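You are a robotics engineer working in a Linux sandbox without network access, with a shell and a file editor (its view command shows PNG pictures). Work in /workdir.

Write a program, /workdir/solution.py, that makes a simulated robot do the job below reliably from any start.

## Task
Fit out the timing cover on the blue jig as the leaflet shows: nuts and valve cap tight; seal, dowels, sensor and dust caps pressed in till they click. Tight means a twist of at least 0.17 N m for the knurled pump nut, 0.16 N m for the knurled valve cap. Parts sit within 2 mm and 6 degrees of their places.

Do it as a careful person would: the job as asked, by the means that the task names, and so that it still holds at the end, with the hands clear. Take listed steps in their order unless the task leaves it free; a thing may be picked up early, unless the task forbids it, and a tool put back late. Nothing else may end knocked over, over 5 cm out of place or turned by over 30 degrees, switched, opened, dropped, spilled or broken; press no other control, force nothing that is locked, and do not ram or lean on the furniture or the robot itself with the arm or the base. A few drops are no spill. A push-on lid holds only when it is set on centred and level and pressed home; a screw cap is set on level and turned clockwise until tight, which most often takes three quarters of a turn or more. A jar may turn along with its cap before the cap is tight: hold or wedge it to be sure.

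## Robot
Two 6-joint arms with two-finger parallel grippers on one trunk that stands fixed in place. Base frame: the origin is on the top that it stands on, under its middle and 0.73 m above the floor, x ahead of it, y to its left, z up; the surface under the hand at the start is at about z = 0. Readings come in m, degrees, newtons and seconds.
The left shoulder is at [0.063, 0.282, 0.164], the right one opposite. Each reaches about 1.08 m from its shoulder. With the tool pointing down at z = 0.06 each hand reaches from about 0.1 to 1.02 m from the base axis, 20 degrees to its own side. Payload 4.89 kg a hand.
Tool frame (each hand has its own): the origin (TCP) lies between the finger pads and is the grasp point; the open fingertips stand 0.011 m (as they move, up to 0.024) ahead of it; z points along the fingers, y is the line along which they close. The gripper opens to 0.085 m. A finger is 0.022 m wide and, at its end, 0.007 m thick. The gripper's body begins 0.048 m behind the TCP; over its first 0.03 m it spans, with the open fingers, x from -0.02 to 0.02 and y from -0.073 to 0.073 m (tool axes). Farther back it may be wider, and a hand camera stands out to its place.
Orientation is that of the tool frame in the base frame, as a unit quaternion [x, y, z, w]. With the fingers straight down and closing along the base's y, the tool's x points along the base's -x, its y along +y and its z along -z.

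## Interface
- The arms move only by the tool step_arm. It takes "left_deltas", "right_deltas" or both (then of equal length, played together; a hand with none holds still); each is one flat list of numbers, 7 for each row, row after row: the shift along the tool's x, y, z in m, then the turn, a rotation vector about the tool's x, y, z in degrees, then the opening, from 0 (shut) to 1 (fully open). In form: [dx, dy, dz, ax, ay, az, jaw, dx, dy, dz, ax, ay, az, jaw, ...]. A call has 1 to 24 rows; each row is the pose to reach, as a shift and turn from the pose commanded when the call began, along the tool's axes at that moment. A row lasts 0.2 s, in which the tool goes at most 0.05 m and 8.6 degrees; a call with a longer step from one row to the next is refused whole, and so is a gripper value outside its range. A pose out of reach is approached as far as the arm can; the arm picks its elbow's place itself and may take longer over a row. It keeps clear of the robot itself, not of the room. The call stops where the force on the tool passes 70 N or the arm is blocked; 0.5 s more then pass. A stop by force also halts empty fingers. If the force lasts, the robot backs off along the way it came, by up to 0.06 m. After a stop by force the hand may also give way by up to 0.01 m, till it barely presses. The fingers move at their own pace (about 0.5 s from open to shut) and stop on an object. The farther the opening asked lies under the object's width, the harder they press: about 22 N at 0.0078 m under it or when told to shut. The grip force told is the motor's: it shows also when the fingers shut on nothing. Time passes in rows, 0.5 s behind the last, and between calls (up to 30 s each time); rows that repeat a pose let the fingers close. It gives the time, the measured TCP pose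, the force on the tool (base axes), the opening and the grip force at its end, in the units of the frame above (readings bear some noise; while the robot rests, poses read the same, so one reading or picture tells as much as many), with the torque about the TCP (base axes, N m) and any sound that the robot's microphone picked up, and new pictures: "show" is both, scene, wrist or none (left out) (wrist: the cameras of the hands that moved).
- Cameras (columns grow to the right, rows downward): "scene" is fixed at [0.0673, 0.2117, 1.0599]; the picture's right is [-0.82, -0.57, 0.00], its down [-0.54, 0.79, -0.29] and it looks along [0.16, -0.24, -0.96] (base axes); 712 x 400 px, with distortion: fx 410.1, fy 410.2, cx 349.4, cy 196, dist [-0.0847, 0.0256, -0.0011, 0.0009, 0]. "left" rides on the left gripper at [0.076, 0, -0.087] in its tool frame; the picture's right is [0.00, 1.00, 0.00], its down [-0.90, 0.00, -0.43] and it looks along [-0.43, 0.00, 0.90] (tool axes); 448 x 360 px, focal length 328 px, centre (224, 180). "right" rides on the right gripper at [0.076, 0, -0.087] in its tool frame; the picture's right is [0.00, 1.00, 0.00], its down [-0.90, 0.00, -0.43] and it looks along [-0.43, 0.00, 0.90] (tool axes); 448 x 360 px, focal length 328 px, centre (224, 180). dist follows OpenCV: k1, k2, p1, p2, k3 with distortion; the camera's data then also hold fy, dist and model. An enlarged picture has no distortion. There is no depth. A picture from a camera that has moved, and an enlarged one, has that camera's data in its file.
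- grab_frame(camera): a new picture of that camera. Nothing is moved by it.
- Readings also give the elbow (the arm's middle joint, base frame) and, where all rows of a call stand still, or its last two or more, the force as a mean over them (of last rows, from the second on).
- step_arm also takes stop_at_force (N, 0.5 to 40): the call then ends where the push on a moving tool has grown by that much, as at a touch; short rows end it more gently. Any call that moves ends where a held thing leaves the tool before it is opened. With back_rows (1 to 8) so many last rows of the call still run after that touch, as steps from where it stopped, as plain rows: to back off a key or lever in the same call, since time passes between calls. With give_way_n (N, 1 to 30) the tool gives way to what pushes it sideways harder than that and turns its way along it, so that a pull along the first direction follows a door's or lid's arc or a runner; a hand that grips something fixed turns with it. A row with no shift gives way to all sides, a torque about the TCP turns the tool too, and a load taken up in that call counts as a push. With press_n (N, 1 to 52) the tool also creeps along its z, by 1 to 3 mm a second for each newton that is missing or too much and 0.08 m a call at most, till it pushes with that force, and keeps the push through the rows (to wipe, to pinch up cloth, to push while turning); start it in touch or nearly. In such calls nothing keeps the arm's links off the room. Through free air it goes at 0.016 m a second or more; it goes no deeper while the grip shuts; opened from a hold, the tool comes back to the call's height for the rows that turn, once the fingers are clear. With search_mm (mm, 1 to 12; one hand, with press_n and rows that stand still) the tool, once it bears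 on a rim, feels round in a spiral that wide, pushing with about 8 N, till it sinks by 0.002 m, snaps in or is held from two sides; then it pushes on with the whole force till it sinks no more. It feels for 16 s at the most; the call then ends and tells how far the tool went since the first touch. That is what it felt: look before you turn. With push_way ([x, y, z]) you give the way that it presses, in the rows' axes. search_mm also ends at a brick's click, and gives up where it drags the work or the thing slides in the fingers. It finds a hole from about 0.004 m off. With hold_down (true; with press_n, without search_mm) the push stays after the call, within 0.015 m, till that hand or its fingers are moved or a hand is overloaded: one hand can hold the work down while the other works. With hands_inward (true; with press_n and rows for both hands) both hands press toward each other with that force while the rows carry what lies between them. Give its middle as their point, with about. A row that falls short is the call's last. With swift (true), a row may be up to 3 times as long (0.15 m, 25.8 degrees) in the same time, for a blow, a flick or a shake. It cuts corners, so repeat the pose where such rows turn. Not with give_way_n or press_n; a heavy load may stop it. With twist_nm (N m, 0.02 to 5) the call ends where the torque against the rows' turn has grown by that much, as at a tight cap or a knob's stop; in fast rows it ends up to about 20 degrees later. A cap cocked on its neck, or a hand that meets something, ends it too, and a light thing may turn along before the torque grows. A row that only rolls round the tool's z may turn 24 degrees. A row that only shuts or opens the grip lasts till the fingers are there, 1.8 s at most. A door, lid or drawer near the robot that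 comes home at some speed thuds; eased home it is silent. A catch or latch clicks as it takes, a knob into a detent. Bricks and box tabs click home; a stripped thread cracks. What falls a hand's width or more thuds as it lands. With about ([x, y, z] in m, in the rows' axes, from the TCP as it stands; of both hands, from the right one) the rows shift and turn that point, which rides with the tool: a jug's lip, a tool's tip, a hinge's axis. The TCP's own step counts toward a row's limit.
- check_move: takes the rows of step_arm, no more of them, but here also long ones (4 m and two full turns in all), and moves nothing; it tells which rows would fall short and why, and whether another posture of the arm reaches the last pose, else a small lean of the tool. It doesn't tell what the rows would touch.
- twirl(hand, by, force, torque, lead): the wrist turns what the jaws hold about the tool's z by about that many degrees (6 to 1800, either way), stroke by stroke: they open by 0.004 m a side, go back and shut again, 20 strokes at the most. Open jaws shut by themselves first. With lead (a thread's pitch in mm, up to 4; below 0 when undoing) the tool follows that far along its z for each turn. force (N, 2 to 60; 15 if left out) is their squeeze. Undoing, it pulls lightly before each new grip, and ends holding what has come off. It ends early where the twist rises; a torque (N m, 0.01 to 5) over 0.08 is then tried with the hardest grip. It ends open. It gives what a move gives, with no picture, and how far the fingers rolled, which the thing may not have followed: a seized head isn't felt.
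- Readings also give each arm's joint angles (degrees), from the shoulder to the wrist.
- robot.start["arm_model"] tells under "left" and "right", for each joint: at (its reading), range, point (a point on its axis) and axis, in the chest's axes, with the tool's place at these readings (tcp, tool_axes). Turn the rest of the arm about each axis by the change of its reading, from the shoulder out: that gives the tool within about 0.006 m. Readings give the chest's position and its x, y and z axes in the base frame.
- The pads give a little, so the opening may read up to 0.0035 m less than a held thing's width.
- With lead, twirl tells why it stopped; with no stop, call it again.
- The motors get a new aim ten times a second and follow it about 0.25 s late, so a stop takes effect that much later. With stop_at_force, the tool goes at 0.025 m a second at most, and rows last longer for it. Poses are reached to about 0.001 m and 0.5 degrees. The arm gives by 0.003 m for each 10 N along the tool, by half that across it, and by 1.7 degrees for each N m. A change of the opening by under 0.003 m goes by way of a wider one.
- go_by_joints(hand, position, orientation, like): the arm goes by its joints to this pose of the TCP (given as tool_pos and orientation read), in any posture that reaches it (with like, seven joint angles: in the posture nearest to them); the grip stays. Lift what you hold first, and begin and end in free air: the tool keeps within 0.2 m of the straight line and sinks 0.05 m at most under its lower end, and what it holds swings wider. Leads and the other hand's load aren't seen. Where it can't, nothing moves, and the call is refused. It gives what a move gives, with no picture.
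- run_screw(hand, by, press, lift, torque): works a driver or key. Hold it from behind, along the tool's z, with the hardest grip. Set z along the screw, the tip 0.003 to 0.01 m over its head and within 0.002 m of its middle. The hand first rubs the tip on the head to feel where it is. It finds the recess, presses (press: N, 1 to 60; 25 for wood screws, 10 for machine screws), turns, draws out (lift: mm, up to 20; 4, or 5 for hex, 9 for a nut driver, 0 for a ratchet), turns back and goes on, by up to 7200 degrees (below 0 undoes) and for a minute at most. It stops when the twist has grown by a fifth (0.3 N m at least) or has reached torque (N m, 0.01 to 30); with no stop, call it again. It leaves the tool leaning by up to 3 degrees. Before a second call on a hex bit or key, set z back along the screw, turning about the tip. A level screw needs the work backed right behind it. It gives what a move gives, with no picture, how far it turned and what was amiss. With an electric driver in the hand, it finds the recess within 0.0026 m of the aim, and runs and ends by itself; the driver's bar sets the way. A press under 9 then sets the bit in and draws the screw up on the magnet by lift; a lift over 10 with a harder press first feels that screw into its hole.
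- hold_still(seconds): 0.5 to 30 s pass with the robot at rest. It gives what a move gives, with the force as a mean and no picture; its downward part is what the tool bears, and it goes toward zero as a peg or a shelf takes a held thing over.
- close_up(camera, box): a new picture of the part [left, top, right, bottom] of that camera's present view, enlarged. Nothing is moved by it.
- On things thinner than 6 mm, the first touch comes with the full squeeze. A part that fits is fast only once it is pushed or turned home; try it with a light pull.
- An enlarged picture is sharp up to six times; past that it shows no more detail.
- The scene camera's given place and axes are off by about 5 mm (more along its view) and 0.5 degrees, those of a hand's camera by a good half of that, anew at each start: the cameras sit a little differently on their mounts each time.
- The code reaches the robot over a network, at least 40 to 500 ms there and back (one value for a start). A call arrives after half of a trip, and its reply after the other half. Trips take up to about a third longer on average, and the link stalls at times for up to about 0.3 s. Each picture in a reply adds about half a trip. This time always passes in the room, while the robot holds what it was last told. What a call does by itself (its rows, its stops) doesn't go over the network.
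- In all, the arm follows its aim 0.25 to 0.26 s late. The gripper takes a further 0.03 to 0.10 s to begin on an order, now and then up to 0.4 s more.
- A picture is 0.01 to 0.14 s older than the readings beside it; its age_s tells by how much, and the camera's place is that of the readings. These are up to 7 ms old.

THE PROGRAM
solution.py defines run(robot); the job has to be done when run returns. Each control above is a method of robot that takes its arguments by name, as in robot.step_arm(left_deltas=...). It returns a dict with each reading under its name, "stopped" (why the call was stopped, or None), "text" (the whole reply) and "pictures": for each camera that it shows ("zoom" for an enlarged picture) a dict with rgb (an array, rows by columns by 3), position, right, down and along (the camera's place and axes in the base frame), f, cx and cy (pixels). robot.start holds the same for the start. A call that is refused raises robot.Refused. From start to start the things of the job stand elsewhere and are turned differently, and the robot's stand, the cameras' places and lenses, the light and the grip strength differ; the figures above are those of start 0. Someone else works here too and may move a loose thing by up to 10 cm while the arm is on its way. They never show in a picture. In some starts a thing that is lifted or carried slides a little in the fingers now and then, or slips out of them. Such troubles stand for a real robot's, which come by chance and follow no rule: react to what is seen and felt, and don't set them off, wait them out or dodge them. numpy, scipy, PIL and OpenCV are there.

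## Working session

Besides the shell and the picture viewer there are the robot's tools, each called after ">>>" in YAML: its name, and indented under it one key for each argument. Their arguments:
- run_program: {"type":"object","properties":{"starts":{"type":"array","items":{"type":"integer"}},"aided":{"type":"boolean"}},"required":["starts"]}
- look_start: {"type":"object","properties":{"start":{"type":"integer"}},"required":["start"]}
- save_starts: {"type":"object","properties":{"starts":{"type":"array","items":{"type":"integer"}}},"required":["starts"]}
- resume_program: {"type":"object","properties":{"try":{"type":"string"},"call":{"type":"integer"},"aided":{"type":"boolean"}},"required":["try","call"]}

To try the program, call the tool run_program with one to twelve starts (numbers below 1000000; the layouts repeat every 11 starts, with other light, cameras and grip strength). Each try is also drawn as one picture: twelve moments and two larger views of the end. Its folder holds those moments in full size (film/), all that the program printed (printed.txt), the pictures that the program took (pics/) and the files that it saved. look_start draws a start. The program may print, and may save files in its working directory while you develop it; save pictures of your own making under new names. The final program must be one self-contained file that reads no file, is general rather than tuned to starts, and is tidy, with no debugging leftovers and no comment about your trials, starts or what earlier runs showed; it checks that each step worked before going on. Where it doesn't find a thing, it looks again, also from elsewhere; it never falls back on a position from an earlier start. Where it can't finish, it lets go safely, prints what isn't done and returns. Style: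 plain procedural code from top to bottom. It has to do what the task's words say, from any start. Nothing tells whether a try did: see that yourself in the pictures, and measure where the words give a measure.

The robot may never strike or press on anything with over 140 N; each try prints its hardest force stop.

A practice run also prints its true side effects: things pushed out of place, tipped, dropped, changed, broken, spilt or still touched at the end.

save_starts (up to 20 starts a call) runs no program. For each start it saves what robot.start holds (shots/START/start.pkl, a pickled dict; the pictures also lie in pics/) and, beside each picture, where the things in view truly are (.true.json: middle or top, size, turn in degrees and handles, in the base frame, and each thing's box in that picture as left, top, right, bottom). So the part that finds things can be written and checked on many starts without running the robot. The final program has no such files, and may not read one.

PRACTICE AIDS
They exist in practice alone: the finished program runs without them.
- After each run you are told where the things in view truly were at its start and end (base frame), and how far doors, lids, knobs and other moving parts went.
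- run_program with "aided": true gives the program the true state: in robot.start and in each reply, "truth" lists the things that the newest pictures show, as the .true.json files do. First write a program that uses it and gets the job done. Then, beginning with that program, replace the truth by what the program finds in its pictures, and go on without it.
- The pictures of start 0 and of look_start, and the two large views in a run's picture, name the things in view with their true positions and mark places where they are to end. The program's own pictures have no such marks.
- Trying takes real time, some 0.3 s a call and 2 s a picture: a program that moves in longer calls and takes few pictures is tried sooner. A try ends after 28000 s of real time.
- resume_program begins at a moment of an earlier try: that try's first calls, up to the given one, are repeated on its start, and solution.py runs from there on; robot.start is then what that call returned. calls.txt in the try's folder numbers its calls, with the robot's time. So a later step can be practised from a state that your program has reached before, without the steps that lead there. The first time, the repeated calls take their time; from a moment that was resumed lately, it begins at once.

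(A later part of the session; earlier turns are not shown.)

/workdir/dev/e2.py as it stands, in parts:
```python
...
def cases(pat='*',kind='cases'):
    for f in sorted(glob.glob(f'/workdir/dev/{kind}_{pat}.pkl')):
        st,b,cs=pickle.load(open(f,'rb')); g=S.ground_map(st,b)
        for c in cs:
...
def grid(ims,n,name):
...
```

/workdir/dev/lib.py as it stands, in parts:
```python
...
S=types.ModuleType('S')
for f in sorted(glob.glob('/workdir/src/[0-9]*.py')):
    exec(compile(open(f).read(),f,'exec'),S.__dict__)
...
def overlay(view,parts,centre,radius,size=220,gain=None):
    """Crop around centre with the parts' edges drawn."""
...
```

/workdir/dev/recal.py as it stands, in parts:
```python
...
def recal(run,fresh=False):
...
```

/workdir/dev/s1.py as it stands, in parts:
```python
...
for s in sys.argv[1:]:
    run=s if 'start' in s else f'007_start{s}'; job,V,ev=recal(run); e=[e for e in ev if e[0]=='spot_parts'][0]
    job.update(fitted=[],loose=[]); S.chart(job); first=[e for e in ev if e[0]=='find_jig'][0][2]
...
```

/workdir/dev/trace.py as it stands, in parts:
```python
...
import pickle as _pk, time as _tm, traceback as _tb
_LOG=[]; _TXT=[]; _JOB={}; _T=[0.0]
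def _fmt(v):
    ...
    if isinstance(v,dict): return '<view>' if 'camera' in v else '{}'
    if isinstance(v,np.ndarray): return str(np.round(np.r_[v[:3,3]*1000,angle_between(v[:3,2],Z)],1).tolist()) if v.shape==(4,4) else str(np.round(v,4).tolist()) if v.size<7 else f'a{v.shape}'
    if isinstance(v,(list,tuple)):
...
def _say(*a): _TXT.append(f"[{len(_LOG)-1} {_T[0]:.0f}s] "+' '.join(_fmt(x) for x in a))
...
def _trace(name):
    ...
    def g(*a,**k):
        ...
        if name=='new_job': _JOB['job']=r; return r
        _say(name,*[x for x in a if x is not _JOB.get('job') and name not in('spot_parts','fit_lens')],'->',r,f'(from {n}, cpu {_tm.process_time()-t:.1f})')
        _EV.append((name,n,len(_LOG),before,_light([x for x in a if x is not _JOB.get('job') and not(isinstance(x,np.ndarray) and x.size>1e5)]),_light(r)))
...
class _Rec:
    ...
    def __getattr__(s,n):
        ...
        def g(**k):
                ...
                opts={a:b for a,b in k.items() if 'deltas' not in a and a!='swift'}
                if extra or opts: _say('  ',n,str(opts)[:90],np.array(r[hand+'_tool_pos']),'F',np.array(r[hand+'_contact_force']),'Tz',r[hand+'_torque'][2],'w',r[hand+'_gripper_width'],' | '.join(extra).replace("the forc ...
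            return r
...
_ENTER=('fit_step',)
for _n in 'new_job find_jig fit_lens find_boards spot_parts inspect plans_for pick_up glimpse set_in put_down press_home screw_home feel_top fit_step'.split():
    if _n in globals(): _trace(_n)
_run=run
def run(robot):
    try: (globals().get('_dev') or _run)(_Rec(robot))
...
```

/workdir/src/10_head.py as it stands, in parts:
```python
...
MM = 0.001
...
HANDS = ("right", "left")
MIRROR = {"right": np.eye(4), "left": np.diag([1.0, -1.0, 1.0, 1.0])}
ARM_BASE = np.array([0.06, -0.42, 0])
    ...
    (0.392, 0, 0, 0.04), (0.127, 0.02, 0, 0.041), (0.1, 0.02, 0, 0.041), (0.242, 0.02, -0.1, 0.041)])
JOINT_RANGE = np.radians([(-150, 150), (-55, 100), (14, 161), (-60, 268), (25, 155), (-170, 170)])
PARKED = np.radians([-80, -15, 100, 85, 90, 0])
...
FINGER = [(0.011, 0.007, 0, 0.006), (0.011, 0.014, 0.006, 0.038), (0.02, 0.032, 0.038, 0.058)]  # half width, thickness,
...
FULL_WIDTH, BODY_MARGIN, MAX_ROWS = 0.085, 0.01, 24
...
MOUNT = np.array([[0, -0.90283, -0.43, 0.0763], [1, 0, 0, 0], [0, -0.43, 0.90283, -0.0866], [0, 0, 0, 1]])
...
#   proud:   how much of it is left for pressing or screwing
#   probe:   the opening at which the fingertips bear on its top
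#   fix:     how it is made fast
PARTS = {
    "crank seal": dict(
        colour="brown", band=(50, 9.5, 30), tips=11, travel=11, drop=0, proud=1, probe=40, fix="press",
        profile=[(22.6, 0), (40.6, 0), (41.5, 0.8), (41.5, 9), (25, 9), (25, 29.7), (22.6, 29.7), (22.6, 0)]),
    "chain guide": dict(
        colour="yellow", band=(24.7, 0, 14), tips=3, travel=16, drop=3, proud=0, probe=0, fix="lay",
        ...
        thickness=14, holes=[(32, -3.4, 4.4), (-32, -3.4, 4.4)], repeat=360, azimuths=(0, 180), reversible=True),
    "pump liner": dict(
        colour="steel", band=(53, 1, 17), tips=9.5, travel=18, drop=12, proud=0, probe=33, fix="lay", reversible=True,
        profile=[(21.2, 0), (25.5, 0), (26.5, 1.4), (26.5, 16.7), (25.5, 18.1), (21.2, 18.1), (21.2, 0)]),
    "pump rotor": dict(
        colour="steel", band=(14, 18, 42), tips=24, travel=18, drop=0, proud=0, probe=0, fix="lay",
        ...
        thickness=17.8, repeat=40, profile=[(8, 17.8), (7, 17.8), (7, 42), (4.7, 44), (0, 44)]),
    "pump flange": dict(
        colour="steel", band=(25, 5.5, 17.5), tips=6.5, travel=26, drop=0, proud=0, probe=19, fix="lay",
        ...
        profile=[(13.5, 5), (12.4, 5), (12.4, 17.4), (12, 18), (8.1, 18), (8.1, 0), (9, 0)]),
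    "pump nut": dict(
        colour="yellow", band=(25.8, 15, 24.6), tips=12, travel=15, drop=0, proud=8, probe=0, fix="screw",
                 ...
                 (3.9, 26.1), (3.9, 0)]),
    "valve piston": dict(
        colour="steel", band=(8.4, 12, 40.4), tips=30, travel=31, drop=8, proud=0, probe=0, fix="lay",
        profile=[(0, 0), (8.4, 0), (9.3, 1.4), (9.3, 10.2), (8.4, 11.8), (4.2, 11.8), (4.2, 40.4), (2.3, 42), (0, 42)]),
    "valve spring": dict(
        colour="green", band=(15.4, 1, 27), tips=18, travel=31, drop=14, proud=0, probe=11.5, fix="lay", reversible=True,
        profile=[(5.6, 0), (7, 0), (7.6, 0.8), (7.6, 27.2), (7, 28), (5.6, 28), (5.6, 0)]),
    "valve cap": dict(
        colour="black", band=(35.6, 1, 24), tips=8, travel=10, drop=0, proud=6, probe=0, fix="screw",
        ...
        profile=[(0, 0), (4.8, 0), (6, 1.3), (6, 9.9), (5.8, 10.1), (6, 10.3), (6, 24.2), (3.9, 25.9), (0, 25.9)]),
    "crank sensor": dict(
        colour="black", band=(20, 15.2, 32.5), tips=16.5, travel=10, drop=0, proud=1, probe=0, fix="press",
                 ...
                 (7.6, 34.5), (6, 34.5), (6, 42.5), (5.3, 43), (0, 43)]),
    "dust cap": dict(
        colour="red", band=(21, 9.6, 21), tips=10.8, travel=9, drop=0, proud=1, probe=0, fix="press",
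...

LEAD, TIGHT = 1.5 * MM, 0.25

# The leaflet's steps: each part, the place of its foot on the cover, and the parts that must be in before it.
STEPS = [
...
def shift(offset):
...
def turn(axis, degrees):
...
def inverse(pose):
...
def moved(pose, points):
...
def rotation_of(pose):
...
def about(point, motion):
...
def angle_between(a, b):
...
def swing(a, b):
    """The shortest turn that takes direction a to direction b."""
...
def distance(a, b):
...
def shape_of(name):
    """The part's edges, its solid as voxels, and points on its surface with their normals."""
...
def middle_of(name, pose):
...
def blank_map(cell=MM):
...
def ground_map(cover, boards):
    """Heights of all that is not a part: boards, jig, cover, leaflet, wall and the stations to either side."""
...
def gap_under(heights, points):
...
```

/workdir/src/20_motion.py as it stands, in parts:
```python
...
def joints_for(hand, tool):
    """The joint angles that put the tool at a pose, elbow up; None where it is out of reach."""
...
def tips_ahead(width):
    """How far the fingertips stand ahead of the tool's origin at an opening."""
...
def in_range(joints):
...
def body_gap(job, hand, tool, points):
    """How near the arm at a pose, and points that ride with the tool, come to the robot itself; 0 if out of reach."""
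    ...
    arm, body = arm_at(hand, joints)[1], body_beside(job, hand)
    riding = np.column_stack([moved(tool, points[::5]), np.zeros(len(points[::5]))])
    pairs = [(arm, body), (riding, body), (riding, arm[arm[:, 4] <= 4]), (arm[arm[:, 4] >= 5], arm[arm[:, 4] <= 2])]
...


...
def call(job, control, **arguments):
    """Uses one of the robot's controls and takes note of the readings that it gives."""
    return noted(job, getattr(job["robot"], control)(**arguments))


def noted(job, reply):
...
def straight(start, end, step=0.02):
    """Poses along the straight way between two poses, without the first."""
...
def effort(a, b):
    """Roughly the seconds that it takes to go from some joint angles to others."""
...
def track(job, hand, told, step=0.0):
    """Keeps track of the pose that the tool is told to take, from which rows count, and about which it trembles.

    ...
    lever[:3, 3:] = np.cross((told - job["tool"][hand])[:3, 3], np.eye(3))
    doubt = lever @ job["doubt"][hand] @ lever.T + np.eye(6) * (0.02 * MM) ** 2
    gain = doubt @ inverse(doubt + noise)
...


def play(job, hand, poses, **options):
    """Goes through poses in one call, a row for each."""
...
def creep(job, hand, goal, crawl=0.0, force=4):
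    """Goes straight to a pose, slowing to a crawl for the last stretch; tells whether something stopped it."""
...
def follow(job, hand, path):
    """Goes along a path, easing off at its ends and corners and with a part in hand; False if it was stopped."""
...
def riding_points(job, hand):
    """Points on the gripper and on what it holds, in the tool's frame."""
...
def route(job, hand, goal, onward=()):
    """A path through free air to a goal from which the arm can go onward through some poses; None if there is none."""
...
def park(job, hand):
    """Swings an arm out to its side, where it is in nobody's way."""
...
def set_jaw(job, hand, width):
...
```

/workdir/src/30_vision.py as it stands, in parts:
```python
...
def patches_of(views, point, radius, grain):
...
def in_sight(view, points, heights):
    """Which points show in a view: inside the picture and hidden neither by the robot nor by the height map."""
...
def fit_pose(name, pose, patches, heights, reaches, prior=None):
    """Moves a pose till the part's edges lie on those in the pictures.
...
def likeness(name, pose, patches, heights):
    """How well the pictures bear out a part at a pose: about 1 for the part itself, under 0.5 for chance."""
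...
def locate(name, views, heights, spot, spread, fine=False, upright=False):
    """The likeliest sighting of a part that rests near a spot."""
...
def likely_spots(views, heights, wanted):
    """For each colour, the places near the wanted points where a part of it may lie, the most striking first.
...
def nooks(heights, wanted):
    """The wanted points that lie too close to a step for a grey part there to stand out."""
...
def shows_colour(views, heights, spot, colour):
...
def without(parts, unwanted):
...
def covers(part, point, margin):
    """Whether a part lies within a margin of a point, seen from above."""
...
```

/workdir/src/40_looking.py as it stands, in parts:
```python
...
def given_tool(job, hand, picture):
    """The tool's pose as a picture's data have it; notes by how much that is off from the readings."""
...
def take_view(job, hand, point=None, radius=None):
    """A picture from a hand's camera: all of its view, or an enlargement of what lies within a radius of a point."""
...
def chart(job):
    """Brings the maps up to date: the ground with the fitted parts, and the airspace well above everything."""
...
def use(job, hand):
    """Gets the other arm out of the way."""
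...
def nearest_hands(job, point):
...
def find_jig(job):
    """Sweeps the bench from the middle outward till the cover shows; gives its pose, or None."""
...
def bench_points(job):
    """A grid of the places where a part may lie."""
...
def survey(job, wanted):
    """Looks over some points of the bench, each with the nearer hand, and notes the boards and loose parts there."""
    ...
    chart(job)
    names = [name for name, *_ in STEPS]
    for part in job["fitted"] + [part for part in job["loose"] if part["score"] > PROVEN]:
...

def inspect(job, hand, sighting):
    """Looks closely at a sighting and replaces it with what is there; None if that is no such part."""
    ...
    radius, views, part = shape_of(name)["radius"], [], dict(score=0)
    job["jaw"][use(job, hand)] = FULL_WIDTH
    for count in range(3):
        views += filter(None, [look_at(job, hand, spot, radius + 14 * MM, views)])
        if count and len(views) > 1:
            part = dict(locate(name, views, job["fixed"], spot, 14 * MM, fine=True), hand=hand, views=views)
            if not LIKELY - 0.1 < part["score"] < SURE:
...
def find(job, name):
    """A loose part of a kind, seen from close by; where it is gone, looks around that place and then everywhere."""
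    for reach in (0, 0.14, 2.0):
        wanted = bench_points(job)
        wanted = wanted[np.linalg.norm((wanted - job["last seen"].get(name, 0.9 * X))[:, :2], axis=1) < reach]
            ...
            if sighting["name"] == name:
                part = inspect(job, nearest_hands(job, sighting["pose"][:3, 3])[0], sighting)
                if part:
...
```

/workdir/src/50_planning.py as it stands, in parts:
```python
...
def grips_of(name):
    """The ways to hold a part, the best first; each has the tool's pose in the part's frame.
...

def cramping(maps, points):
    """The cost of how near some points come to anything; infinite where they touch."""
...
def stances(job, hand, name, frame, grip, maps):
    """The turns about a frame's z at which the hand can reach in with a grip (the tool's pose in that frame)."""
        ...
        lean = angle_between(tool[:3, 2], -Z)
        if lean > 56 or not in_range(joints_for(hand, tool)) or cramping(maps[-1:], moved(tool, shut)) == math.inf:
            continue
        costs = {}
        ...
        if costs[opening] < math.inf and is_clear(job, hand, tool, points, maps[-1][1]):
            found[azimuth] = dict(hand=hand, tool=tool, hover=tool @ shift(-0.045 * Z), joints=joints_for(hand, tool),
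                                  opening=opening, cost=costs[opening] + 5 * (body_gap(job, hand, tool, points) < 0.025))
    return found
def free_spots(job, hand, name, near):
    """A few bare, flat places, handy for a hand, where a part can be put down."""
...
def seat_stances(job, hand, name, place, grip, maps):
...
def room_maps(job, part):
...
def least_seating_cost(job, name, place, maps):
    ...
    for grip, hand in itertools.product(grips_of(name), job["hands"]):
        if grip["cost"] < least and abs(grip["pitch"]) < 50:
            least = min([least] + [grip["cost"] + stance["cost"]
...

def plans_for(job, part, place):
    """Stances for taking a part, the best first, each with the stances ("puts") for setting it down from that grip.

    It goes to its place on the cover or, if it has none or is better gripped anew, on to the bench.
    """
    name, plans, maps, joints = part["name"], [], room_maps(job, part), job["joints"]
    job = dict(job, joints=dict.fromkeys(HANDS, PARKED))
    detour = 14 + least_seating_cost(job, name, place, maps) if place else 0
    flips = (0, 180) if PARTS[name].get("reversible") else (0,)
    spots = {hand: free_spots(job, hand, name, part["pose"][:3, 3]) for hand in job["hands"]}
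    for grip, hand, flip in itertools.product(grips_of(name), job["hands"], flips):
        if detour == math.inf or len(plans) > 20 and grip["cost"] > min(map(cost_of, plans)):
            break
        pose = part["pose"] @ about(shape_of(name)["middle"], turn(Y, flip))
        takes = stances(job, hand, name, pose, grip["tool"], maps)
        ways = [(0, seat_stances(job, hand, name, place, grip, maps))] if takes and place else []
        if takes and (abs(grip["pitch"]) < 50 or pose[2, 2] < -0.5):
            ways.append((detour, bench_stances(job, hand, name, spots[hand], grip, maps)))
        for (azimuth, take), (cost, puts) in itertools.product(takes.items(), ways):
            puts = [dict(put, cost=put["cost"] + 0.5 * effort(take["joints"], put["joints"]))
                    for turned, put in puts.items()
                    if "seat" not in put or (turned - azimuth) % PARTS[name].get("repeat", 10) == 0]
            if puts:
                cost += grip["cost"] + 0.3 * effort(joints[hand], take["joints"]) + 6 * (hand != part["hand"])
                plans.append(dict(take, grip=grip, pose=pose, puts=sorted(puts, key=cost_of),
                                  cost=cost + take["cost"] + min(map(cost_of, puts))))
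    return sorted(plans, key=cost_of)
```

```bash
cd /workdir && cat > src/55_handling.py <<'E'


# ----------------------------------------------------------------------------------------------------- handling

def over(job, hand, tool):
    """The lowest pose in free air straight above a pose."""
    return shift(max(MM - gap_under(job["airspace"], moved(tool, riding_points(job, hand))), 5 * MM) * Z) @ tool


def approach(job, options):
    """Brings a hand to hover at the first of some stances that the robot accepts; gives that stance, or None."""
    patience = len(job["refused"]) + 8
    for stance in options:
        hand = stance["hand"]
        if len(job["refused"]) < patience and not was_refused(job, stance["joints"]):
            job["jaw"][use(job, hand)] = 0 if job["held"][hand] else stance["opening"]
            path = route(job, hand, over(job, hand, stance["hover"]), [stance["hover"], stance["tool"]])
            if path:
                return stance if follow(job, hand, path) and not creep(job, hand, stance["hover"]) else None
            job["refused"].append(stance["joints"])
    return None


def withdraw(job, hand, back):
    """Draws the tool back a little and then up into free air; False if something held it."""
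    clear = shift(back) @ job["tool"][hand]
    path = straight(job["tool"][hand], clear, 4 * MM) + straight(clear, over(job, hand, clear))
    return not play(job, hand, path[:MAX_ROWS], stop_at_force=12)["stopped"]


def let_go(job, hand, opening):
    """Opens the fingers and draws the hand away from what they held."""
    job["held"][hand] = None
    set_jaw(job, hand, opening)
    withdraw(job, hand, -0.025 * job["tool"][hand][:3, 2])


def has_hold(job, hand, name):
    return job["jaw"][hand] == 0 and abs(job["width"][hand] + MM - PARTS[name]["band"][0] * MM) < 3.5 * MM


def pick_up(job, part, plan):
    """From where it hovers, the hand takes a part and lifts it into free air; False if it does not hold it then."""
    hand, name = plan["hand"], part["name"]
    middle, radius = middle_of(name, plan["pose"]), shape_of(name)["radius"]
    patches = patches_of([take_view(job, hand, middle, radius + 10 * MM)], middle, radius + 10 * MM, radius / 40)
    pose = fit_pose(name, plan["pose"], patches, job["fixed"], (4, 3, 2, 2),
                    (plan["pose"], np.diag([1 / MM, 1 / MM, 50 / MM, 3000, 3000, 100])))
    tool = pose @ inverse(plan["pose"]) @ plan["tool"]
    if likeness(name, pose, patches, job["fixed"]) > 0.55 * part["score"] and not creep(job, hand, tool):
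        set_jaw(job, hand, 0)
    if has_hold(job, hand, name):
        offset = (inverse(job["felt"][hand]) @ tool)[:3, 3] * (1, 0, 1)
        job["held"][hand] = dict(name=name, pose=shift(offset) @ inverse(tool) @ pose)
        job["loose"] = without(job["loose"], [part])
        chart(job)
        if withdraw(job, hand, 0.02 * Z) and has_hold(job, hand, name):
            return True
        job["loose"].append(part)
    let_go(job, hand, plan["opening"])
    return False


def take(job, part, place):
    """Picks a part up by the best plan that the robot accepts; gives that plan, or None if the part is not in hand."""
    for _ in range(3):
        plans = plans_for(job, part, place)
        plan = approach(job, plans)
        if plan:
            return plan if pick_up(job, part, plan) else None
        if not plans:
            part["hemmed in"] = True
            break
    return None


def put_down(job, plan):
    """Sets the held part down at a bare place; if it has slipped out of the fingers, notes where to look for it."""
    hand, held = plan["hand"], job["held"][plan["hand"]]
    name, grip, put = held["name"], dict(plan["grip"]), None
    if has_hold(job, hand, name):
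        if abs(grip["pitch"]) < 50:
            grip["tool"] = inverse(held["pose"])
        spots = free_spots(job, hand, name, job["tool"][hand][:3, 3])
        puts = bench_stances(job, hand, name, spots, grip, room_maps(job, None))
        put = approach(job, handiest(puts.values(), job["joints"][hand]))
    if put:
        creep(job, hand, shift(-8 * MM * Z) @ put["tool"], 14 * MM, 2)
        job["loose"].append(dict(name=name, pose=job["tool"][hand] @ held["pose"], score=1.0))
        chart(job)
    elif has_hold(job, hand, name):
        creep(job, hand, shift(-job["tool"][hand][2, 3] * Z) @ job["tool"][hand], force=2)
    job["last seen"][name] = job["tool"][hand][:3, 3]
    let_go(job, hand, (put or plan)["opening"])


def check_hold(job, hand):
    """Looks how the held part sits between the fingers and notes it; False if it has slid from where it was."""
    held = job["held"][hand]
    name, radius = held["name"], shape_of(held["name"])["radius"]
    middle = middle_of(name, job["felt"][hand] @ held["pose"])
    view = take_view(job, hand, middle, radius + 10 * MM)
    coarse, sharp = (patches_of([view], middle, radius + 20 * MM, radius / count) for count in (30, 90))
    firmness = np.diag([1 / MM, 2 / MM, 3 / MM, 200, 20, 6]) @ np.kron(np.eye(2), view["tool"][:3, :3].T)
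    fits = []
    for slide in (0, 3 * MM, -3 * MM):
        guess = view["tool"] @ shift(slide * X) @ held["pose"]
        pose = fit_pose(name, guess, coarse, job["fixed"], (3, 3, 2, 2), (guess, firmness))
        pose = fit_pose(name, pose, sharp, job["fixed"], (5, 4, 3, 2, 2), (guess, firmness))
        fits.append((likeness(name, pose, coarse, job["fixed"]) + 0.1 * (not slide), inverse(view["tool"]) @ pose))
    score, pose = max(fits, key=lambda fit: fit[0])
    _say("hold", score, (middle_of(name, pose) - middle_of(name, held["pose"])) * 1000, np.degrees(rotation_of(pose @ inverse(held["pose"]))))
    steady = (score > 0.3 and distance(middle_of(name, pose), middle_of(name, held["pose"])) < 1.8 * MM
              and angle_between(pose[:3, 2], held["pose"][:3, 2]) < 4)
    if score > 0.3 and (not steady or "holes" in PARTS[name]):
        held["pose"] = pose
    return steady


def push_down(job, hand, force, **options):
    """Presses straight down with a force."""
    play(job, hand, [job["tool"][hand]] * 6, press_n=force, push_way=(-job["tool"][hand][2, :3]).tolist(), **options)


def set_in(job, hand, put):
    """Lowers the held part into its seat; False if it stays out.

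    Where it catches, it is lifted and tried again a little to one side, and then the tool feels round for the way in.
    """
    name, held = job["held"][hand]["name"], job["held"][hand]["pose"]
    part, pose = PARTS[name], put["tool"] @ held
    seated = shift((put["seat"] - pose)[:3, 3]) @ about(pose[:3, 3], swing(pose[:3, 2], Z)) @ put["tool"]
    seated = put["seat"] @ inverse(held) if "holes" in part else seated
    stop = put["drop"] + part["proud"] * MM
    for count in range(part["tries"] + 2):
        goal = shift(moved(turn(Z, 137.5 * count), 0.35 * MM * math.sqrt(count) * X)) @ seated
        creep(job, hand, shift((part["travel"] + 3) * MM * Z) @ goal, force=10 if count else 3)
        creep(job, hand, shift((stop if put["drop"] else stop - 3 * MM) * Z) @ goal, 1.0, 3)
        _say("stop", (job["felt"][hand] - shift(stop * Z) @ seated)[:3, 3] * 1000)
        if count >= part["tries"] and has_hold(job, hand, name) and (job["felt"][hand] - seated)[2, 3] > stop + SLACK:
            push_down(job, hand, 10, search_mm=3)
            _say("searched", (job["felt"][hand] - shift(stop * Z) @ seated)[:3, 3] * 1000)
        if not has_hold(job, hand, name) or (job["felt"][hand] - seated)[2, 3] < stop + SLACK:
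            return True
    return False


def screw_home(job, hand, name, put):
    """Turns a part on its thread clockwise, stroke by stroke, till it twice resists the twist; False if it never does."""
    start, pace = shift((job["tool"][hand] - put["tool"])[2, 3] * Z) @ put["tool"], 7.5
    for _ in range(3600 // put["stroke"]):
        angles = np.arange(pace, put["stroke"] + 1, pace)[:20]
        stroke = [shift(-LEAD * angle / 360 * Z) @ about(put["seat"][:3, 3], turn(Z, -angle)) @ start for angle in angles]
        if not has_hold(job, hand, name):
            break
        resisted = "torque" in (play(job, hand, stroke, twist_nm=TIGHT)["stopped"] or "")
        if resisted and pace < 2:
            return True
        done = angle_between(start[:3, 1], job["tool"][hand][:3, 1])
        start = shift(max(-LEAD * done / 360, (put["tool"] - start)[2, 3]) * Z) @ start
        set_jaw(job, hand, put["opening"])
        play(job, hand, stroke[:int(done / pace)][::-1] + [start] * 2)
        set_jaw(job, hand, 0)
        pace = 1.5 if resisted else 7.5
    return False


def has_clicked(job):
    return [sound for sound in job["heard"] if sound in ("snap", "pop")][-1:] == ["snap"]


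def feel_top(job, hand, name, puts):
    """Touches a part in its seat with the fingertips and presses it home if need be; gives how high it then stands."""
    part, shape, options = PARTS[name], shape_of(name), []
    opening = part["probe"] * MM
    for put in puts:
        tool = shift(moved(put["seat"], shape["height"] * Z) - put["tool"][:3, 3]) @ put["tool"]
        x, y, z = moved(inverse(tool) @ put["seat"], shape["surface"]).T
        under = (abs(x) < FINGER[0][0]) & (abs(y) > opening / 2) & (abs(y) < opening / 2 + FINGER[0][1])
        tool = tool @ shift((z[under].min() - tips_ahead(opening)) * Z)
        options.append(dict(put, tool=tool, hover=shift((part["travel"] + 6) * MM * Z) @ tool, opening=opening))
    stance = approach(job, handiest(options, job["joints"][hand]))
    if not stance:
        return math.inf
    creep(job, hand, shift(-4 * MM * Z) @ stance["tool"], 8 * MM, 3)
    for force in (25, 35, 45) if part["fix"] == "press" else (10,):
        excess = (job["felt"][hand] - stance["tool"])[2, 3]
        _say("top", excess * 1000)
        unfinished = not has_clicked(job) if part["fix"] == "press" else excess > SLACK
        if unfinished and -3 * MM < excess < 6 * MM:
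            push_down(job, hand, force)
            play(job, hand, straight(job["tool"][hand], shift(5 * MM * Z) @ job["felt"][hand], 3 * MM))
            creep(job, hand, shift(-4 * MM * Z) @ stance["tool"], 8 * MM, 3)
    excess = (job["felt"][hand] - stance["tool"])[2, 3]
    withdraw(job, hand, 0.01 * Z)
    return excess


def install(job, plan, fussy):
    """Carries the held part to its seat, makes it fast and checks it; False if it is not in and fast after that.

    While it is fussy, it does not set in a part that has slid in the fingers.
    """
    hand, name = plan["hand"], job["held"][plan["hand"]]["name"]
    put, job["heard"] = approach(job, plan["puts"]), []
    if not put or not has_hold(job, hand, name) or not check_hold(job, hand) and fussy:
        return False
    if not set_in(job, hand, put):
        withdraw(job, hand, PARTS[name]["travel"] * MM * Z)
        return False
    tight = PARTS[name]["fix"] == "screw" and screw_home(job, hand, name, put)
    let_go(job, hand, put["opening"])
    part = dict(name=name, pose=put["seat"], score=1.0)
    job["loose"].append(part)
    chart(job)
    excess = feel_top(job, hand, name, plan["puts"])
    done = abs(excess) < 2 * MM and {"lay": True, "screw": tight, "press": has_clicked(job)}[PARTS[name]["fix"]]
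    if done:
        job["fitted"].append(job["loose"].pop())
        chart(job)
    return done
E
cat > src/60_job.py <<'E'


# ------------------------------------------------------------------------------------------------------ the job

def new_job(robot):
    """Everything that the program knows, as it is at the start."""
    job = {"robot": robot, "hands": list(HANDS), "tool": {}, "felt": {}, "doubt": {}, "joints": {}, "width": {},
           "force": {}, "heard": [], "jaw": dict.fromkeys(HANDS, FULL_WIDTH), "held": dict.fromkeys(HANDS),
           "lens": {hand: dict(mount=MOUNT, scale=1.0, grey=None) for hand in HANDS},
           "offsets": {hand: [] for hand in HANDS}, "cover": {}, "boards": None, "airspace": blank_map() + 0.3,
           "loose": [], "fitted": [], "mistaken": [], "last seen": {}, "refused": []}
    noted(job, robot.start)
    for hand in HANDS:
        given_tool(job, hand, robot.start["pictures"][hand])
        track(job, hand, None)
    return job


def get_to_know(job):
    """Finds the jig, and surveys the bench with the hands that can reach it; False if it cannot be made out."""
    job["station"] = find_jig(job)
    if job["station"] is None:
        return False
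    job["hands"] = [hand for hand in HANDS if distance(moved(MIRROR[hand], ARM_BASE), job["station"][:3, 3]) < 0.8]
    job["ground"] = ground_map(job["station"], [])
    chart(job)
    survey(job, bench_points(job))
    return bool(job["hands"])


def clear_around(job, point, margin, spared):
    """Moves the loose parts within a margin of a point to bare places, all but one; tells whether any was moved."""
    cleared = False
    for sighting in without(job["loose"], [spared]):
        part = inspect(job, sighting) if covers(sighting, point, margin) else None
        plan = take(job, part, None) if part else None
        if plan:
            put_down(job, plan)
            cleared = True
    return cleared


def fit_step(job, name, place):
    """Fits one part, finding and gripping it anew as often as need be; False if that does not succeed."""
    job["refused"], seat, carried = [], moved(job["station"], np.array(place) * MM), 0
    for _ in range(10):
        clear_around(job, seat, shape_of(name)["radius"], None)
        part = find(job, name)
        plan = take(job, part, place) if part else None
        if not part or "hemmed in" in part and not any(clear_around(job, point, 0.06, part)
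                                                       for point in (middle_of(name, part["pose"]), seat)):
            break
        if plan and "seat" in plan["puts"][0]:
            carried += 1
            if install(job, plan, fussy=carried % 3 > 0):
                return True
        if plan and job["held"][plan["hand"]]:
            put_down(job, plan)
    return False


def run(robot):
    job, steps = new_job(robot), list(STEPS)
    if get_to_know(job):
        while steps and fit_step(job, *steps[0]):
            steps.pop(0)
    for hand in HANDS:
        park(job, hand)
    print("Not done: " + ", ".join(name for name, _ in steps) if steps else "The timing cover is fitted out.")
E
python - <<'E'
import re
def sub(p,*pairs):
    p='/workdir/src/'+p; s=open(p).read()
    for a,b in pairs:
        assert a in s,(p,a); s=s.replace(a,b)
    open(p,'w').write(s)
open('/workdir/dev/ed.py','w').write('''def sub(p,*pairs):
    p='/workdir/src/'+p; s=open(p).read()
    for a,b in pairs:
        assert a in s,(p,a); s=s.replace(a,b)
    open(p,'w').write(s)
def redef(p,name,text):
    p='/workdir/src/'+p; s=open(p).read(); a=s.index('def '+name+'('); b=s.find('\\n\\n\\n',a)
    open(p,'w').write(s[:a]+text.strip('\\n')+(s[b:] if b>0 else '\\n'))
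''')
import sys; sys.path.insert(0,'/workdir/dev'); from ed import *
sub('50_planning.py',
('''        if lean > 56 or not in_range(joints_for(hand, tool)) or cramping(maps[-1:], moved(tool, shut)) == math.inf:
''','''        joints = joints_for(hand, tool) if lean < 56 else None
        if not in_range(joints) or cramping(maps[-1:], moved(tool, shut)) == math.inf or was_refused(job, joints):
'''),
('''            found[azimuth] = dict(hand=hand, tool=tool, hover=tool @ shift(-0.045 * Z), joints=joints_for(hand, tool),
                                  opening=opening, cost=costs[opening] + 5 * (body_gap(job, hand, tool, points) < 0.025))''',
'''            found[azimuth] = dict(hand=hand, tool=tool, hover=tool @ shift(-0.045 * Z), joints=joints, opening=opening,
                                  cost=costs[opening] + 5 * (body_gap(job, hand, tool, points) < 0.025))'''),
('''def cramping(''','''def handiest(options, joints):
    """Stances with the way to them from some joint angles counted into their cost, the best first."""
    return sorted((dict(stance, cost=stance["cost"] + effort(joints, stance["joints"]) / 2) for stance in options),
                  key=cost_of)


def was_refused(job, joints):
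    return any(effort(joints, other) < 0.2 for other in job["refused"])


def cramping('''))
redef('50_planning.py','plans_for','''
def plans_for(job, part, place):
    """Stances for taking a part, the best first, each with the stances ("puts") for setting it down from that grip.

    It goes to its place on the cover or, if it has none or is better gripped anew, on to the bench.
    """
    name, maps, joints = part["name"], room_maps(job, part), job["joints"]
    job, plans, best = dict(job, joints=dict.fromkeys(HANDS, PARKED)), [], math.inf
    least = least_seating_cost(job, name, place, maps) if place else 0
    detour, flips = least + 14 * bool(place), (0, 180) if PARTS[name].get("reversible") else (0,)
    spots = {hand: free_spots(job, hand, name, part["pose"][:3, 3]) for hand in job["hands"]}
    for grip, hand, flip in itertools.product(grips_of(name), nearest_hands(job, part["pose"][:3, 3]), flips):
        if grip["cost"] + min(0.4 * abs(grip["pitch"]), detour) > best or best <= least + 3:
            continue
        pose = part["pose"] @ about(shape_of(name)["middle"], turn(Y, flip))
        takes = stances(job, hand, name, pose, grip["tool"], maps)
        ways = [(0, seat_stances(job, hand, name, place, grip, maps))] if takes and place else []
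        if takes and grip["cost"] + detour < best and (abs(grip["pitch"]) < 50 or pose[2, 2] < -0.5):
            ways.append((detour, bench_stances(job, hand, name, spots[hand], grip, maps)))
        for (azimuth, stance), (cost, puts) in itertools.product(takes.items(), ways):
            puts = handiest([put for turned, put in puts.items()
                             if "seat" not in put or (turned - azimuth) % PARTS[name].get("repeat", 10) == 0],
                            stance["joints"])
            if puts:
                cost += grip["cost"] + 0.3 * effort(joints[hand], stance["joints"]) + 6 * (hand != part["hand"])
                plans.append(dict(stance, grip=grip, pose=pose, puts=puts, cost=cost + stance["cost"] + puts[0]["cost"]))
                best = min(best, plans[-1]["cost"])
    return sorted(plans, key=cost_of)''')
sub('50_planning.py',('if grip["cost"] < least and abs','if grip["cost"] + 0.4 * abs(grip["pitch"]) < least and abs'))
sub('20_motion.py',('np.zeros(len(points[::5]))','np.full(len(points[::5]), 0.01)'),
('''    return noted(job, getattr(job["robot"], control)(**arguments))''','''    try:
        reply = noted(job, getattr(job["robot"], control)(**arguments))
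    except job["robot"].Refused as refusal:
        return dict(stopped="refused", text=f"would fall short: {refusal}")
    return dict(reply, stopped="out of reach") if "approached as far as" in reply["text"] else reply'''),
('np.eye(6) * (0.02 * MM) ** 2','np.eye(6) * (0.08 * MM) ** 2'))
sub('40_looking.py',('def inspect(job, hand, sighting):','def inspect(job, sighting):'),('names = [name for name, *_ in STEPS]','names = [name for name, _ in STEPS]'),
('''    job["jaw"][use(job, hand)] = FULL_WIDTH
    for count''','''    hand = use(job, nearest_hands(job, spot)[0])
    job["jaw"][hand] = FULL_WIDTH
    for count'''),('inspect(job, nearest_hands(job, sighting["pose"][:3, 3])[0], sighting)','inspect(job, sighting)'),(', hand=hand, views=views)',', hand=hand)'),
('''    for reach in (0, 0.14, 2.0):
        wanted = bench_points(job)''','''    for reach in (0, 0.14, 0.3, 2.0):
        job["mistaken"] = [] if reach == 0.3 else job["mistaken"]
        wanted = bench_points(job)'''))
p='/workdir/src/10_head.py'; s=open(p).read()
s=s.replace('(14, 161)','(14, 157.5)').replace('LEAD, TIGHT = 1.5 * MM, 0.25','''# The threads' lead, the twist in N m that counts as tight, and how far short of its depth a part still counts as in.
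LEAD, TIGHT, SLACK = 1.2 * MM, 0.25, 1.5 * MM''')
for name,proud,tries in [("crank seal",1,9),("chain guide",0,2),("pump liner",0,2),("pump rotor",0,2),("pump flange",0,2),("pump nut",7,2),("valve piston",0,2),("valve spring",0,6),("valve cap",5.5,2),("dowel",2.5,0),("crank sensor",2.5,0),("dust cap",2.5,0)]:
    i=s.index(f'"{name}": dict('); s=s[:i]+re.sub(r'proud=[0-9.]+, ',f'proud={proud}, tries={tries}, ',s[i:],count=1)
s=s.replace('#   probe: ','#   tries:   how often it is simply tried again where it catches, before the tool feels round\n#   probe: ')
a=s.index("# The leaflet's steps"); b=s.index('\n\n\n',a)
s=s[:a]+'''# The leaflet's steps: each part, and the place of its foot on the cover.
STEPS = [
    ("crank seal", (0, 0, 31.5)), ("chain guide", (0, 63.4, 42.8)),
    ("pump liner", (0, -142, 25)), ("pump rotor", (0, -142, 25)), ("pump flange", (0, -142, 43.3)),
    ("pump nut", (47, -145, 48.3)), ("pump nut", (-30, -108, 48.3)),
    ("valve piston", (-130, -30, 18.3)), ("valve spring", (-130, -30, 30.4)), ("valve cap", (-130, -30, 41.5)),
    ("dowel", (99, -36, 40.6)), ("dowel", (2, 112, 40.6)),
    ("crank sensor", (108, 22, 41.4)), ("dust cap", (52, -76, 42.3)), ("dust cap", (-102, -82, 42.3)),
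]'''+s[b:]
open(p,'w').write(s)
p='/workdir/dev/trace.py'; s=open(p).read()
s=s.replace("glimpse set_in","check_hold install set_in").replace("_run=run\n",'''_fit=fit_step
def fit_step(job,name,place):
    if not _fit(job,name,place): print('FAILED',name)
    return True
_run=run
''').replace("np.round(v,4).tolist()) if v.size<7","np.round(v,4 if abs(v).max()<1 and _FINE else 1).tolist()) if v.size<7").replace("_LOG=[];","_FINE=0; _LOG=[];").replace("np.array(r[hand+'_tool_pos']),'F'","np.array(r[hand+'_tool_pos'])*1000,'F'")
open(p,'w').write(s)
E
./build.sh dev; python dev/lint.py; cat dev/ba2.py
```

```text
1929 solution.py
undefined set()
unused set()
shadow in edges_of {'run'}
shadow in joints_for {'run'}
long [102, 124, 243, 1079, 1251, 1337, 1513, 1572, 1686, 1723, 1727]
"""Refines turned profiles from inspect + hover + grasp views."""
from recal import *
from e2 import grid
np.set_printoptions(precision=1,suppress=True,linewidth=200)
def gather(runs):
  C={}
  for run in runs:
    job,V,ev=recal(run); last=None
    for e in ev:
        if e[0]=='inspect': last=e
        if e[0]=='pick_up' and e[5] is True:
            part=e[4][0]; views=[v for v in V if last[1]<=v['call']<e[2]]
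            C.setdefault(part['name'],[]).append([part['pose'],views])
  return C
def refine(name,cs,H,show=[]):
    p0=np.array(S.PARTS[name]['profile'],float); n=len(p0); closed=(p0[0]==p0[-1]).all()
    r=S.shape_of(name)['radius']; PP=[S.patches_of(v,S.middle_of(name,p),r+.01,r/90) for p,v in cs]
    for c,patches in zip(cs,PP): c[0]=S.fit_pose(name,c[0],patches,H,(6,4,3))
    for reach in (5,4,3,3,2,2):
        prof=np.array(S.PARTS[name]['profile'],float); size=2*n+6*len(cs)+3*sum(map(len,PP)); N=np.zeros((size,size)); R=np.zeros(size); o=2*n+6*len(cs)
        N[np.diag_indices(size)]=[(.3*MM)**-2]*(2*n)+[1]*(6*len(cs))+[(.05*MM)**-2]*(size-o); R[:2*n]=-(prof-p0).ravel()*MM/(.3*MM)**2
        for k in range(n):
            if p0[k,1]==0: N[2*k+1,2*k+1]=1e14
            if p0[k,0]==0: N[2*k,2*k]=1e14
        def tie(i,j): N[i,i]+=1e12;N[j,j]+=1e12;N[i,j]-=1e12;N[j,i]-=1e12
        for k in range(n-1):
            for a in (0,1):
                if p0[k,a]==p0[k+1,a]: tie(2*k+a,2*k+2+a)
        if closed: tie(0,2*n-2); tie(1,2*n-1)
        for ci,((pose,_),patches) in enumerate(zip(cs,PP)):
            for patch in patches:
                pts,runs,outl,_=S.aspect_in(patch,name,pose); m,w,sl,*_=S.match_edges(patch,pts,runs,S.in_sight(patch,pts,H)*np.where(outl,1,.6),reach,3)
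                L=S.moved(S.inverse(pose),pts); rz=np.c_[np.hypot(L[:,0],L[:,1]),L[:,2]]/MM; rad=S.unit(L*(1,1,0))@pose[:3,:3].T
                a,d=prof[:-1],np.diff(prof,axis=0); t=np.clip(((rz[:,None]-a)*d).sum(2)/(d*d).sum(1),0,1); e=np.linalg.norm(a+t[...,None]*d-rz[:,None],axis=2); k=e.argmin(1); i=np.arange(len(pts)); t=t[i,k]; on=e[i,k]<.2
                rows=np.zeros((len(pts),size))
                for kk,ww in ((k,1-t),(k+1,t)): rows[i,2*kk]+=on*ww*(sl*rad).sum(1); rows[i,2*kk+1]+=on*ww*(sl@pose[:3,2])
                rows[:,2*n+6*ci:2*n+6*ci+6]=np.hstack([sl,np.cross(pts-pose[:3,3],sl)]); rows[:,o:o+3]=sl; o+=3
                N+=(rows.T*w)@rows; R+=(rows.T*w)@m
        x=np.linalg.solve(N,R); prof=prof+x[:2*n].reshape(n,2)/MM
        if closed: prof[-1]=prof[0]
        S.PARTS[name]['profile']=[tuple(p) for p in np.round(prof,2).tolist()]; S.shape_of.cache_clear(); S.aspect_of.cache_clear()
        for ci,c in enumerate(cs): c[0]=S.nudged(c[0],x[2*n+6*ci:2*n+6*ci+6])
    print(name,len(cs),[(round(a,1)+0,round(b,1)+0) for a,b in S.PARTS[name]['profile']],'foot z',np.array([c[0][2,3]*1000 for c in cs]))
if __name__=='__main__':
  C=gather([a for a in sys.argv[1:] if a[0]=='0']); H=S.blank_map(); ims=[]; only=[a for a in sys.argv[1:] if a[0]!='0']
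  for name,cs in C.items():
    if 'profile' not in S.PARTS[name] or only and name.split()[-1] not in only: continue
    refine(name,cs,H); pose,views=cs[0]
    if name in('dowel','valve piston','dust cap','crank sensor','pump nut','crank seal') or only: ims.append(overlay(views[-1],[(name,pose)],S.middle_of(name,pose),S.shape_of(name)['radius']+2*MM,500))
  grid(ims,3,'ba2')
```

```bash
cd /workdir/dev; python ba2.py 011_start23 011_start30 011_start24 cap spring liner & cat > s2.py <<'E'
from recal import *
from e2 import grid
ims=[]
for s,name,c in ((22,'dowel',(.386,.111,.013)),(30,'dowel',(.28,.209,.013)),(31,'valve piston',(.227,.052,.038))):
    run=f'007_start{s}'; job,V,ev=recal(run); e=[e for e in ev if e[0]=='spot_parts'][0]; c=np.array(c)
    job.update(fitted=[],loose=[]); S.chart(job); first=[e for e in ev if e[0]=='find_jig'][0][2]; H=job['fixed']
    views=[v for v in V if first<=v['call']<e[1]]; W=S.bench_points(job); W=W[np.linalg.norm((W-c)[:,:2],axis=1)<.05]; col=S.PARTS[name]['colour']
    print(S.likely_spots(views,H,W)[col])
    N=S.nooks(H,W); N=N[np.argsort(np.linalg.norm((N-c)[:,:2],axis=1))[:3]]
    for spot in [c,*N]:
        p=S.locate(name,views,H,spot,8*MM+.8*S.shape_of(name)['radius'],upright=True); print(np.round(spot*1000),S.shows_colour(views,H,spot,col),round(p['score'],2),np.round(S.middle_of(name,p['pose'])*1000))
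    pose=S.shift(c-S.shape_of(name)['middle']); vs=sorted([v for v in views if S.in_sight(v,c[None]+(0,0,.01),H)[0]],key=lambda v:S.distance(v['camera'][:3,3],c))[:6]
    r=S.shape_of(name)['radius']; print([round(S.likeness(name,pose,S.patches_of([v],c,.05,r/25),H),2) for v in vs])
    ims+=[overlay(v,[(name,pose)],c,.035,260) for v in vs]+[np.zeros((260,260,3),np.uint8)]*(6-len(vs))
grid(ims,6,'a')
E
python s2.py; wait
```

```text
pump liner 3 [(21.4, 0.0), (25.9, 0.0), (26.4, 1.2), (26.4, 16.3), (25.6, 18.7), (21.4, 18.7), (21.4, 0.0)] foot z [ 9.2 -0.3 14.3]
valve cap 2 [(0.0, 22.0), (13.4, 22.0), (13.4, 0.0), (17.0, 0.0), (18.4, 1.1), (18.4, 20.2), (17.9, 23.9), (16.8, 25.0), (0.0, 25.0)] foot z [0.2 0.2]
dust cap 4 [(0.0, 0.0), (5.7, 0.0), (7.0, 1.4), (7.0, 9.3), (10.4, 9.5), (10.4, 20.9), (9.3, 22.2), (0.0, 22.2)] foot z [ 0.2  0.4  0.1 -0. ]
valve spring 2 [(6.0, 0.0), (7.3, 0.0), (7.9, 1.3), (7.9, 27.3), (7.2, 28.0), (6.0, 28.0), (6.0, 0.0)] foot z [-0.3 -0. ]
[[0.386 0.112 0.012]
 [0.364 0.068 0.024]]
[386. 111.  13.] True 0.41 [385. 112.  12.]
[380. 120.  12.] True 0.37 [385. 112.  12.]
[400. 120.  12.] True 0.37 [385. 112.  12.]
[360. 120.  12.] False 0.0 [ 0.  0. 13.]
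[np.float64(0.55), np.float64(0.69), np.float64(0.43), np.float64(0.56), np.float64(0.37)]
[[0.28  0.208 0.012]
 [0.28  0.166 0.024]
 [0.232 0.17  0.024]
 [0.332 0.172 0.024]]
[280. 209.  13.] True 0.47 [280. 209.  12.]
[np.float64(0.42), np.float64(0.42), np.float64(0.52), np.float64(0.6), np.float64(0.56), np.float64(0.55)]
[[0.226  0.05   0.029 ]
 [0.206  0.006  0.024 ]
 [0.278  0.088  0.049 ]
 [0.276  0.034  0.029 ]
 [0.248  0.024  0.0628]]
[227.  52.  38.] True 0.33 [231.  54.  47.]
[220.  60.  53.] True 0.27 [241. 102.  56.]
[220.  40.  29.] True 0.44 [227.  53.  43.]
[240.  60.  29.] True 0.33 [232.  55.  49.]
[np.float64(0.6), np.float64(0.52), np.float64(0.66), np.float64(0.63), np.float64(0.46), np.float64(0.45)]
```

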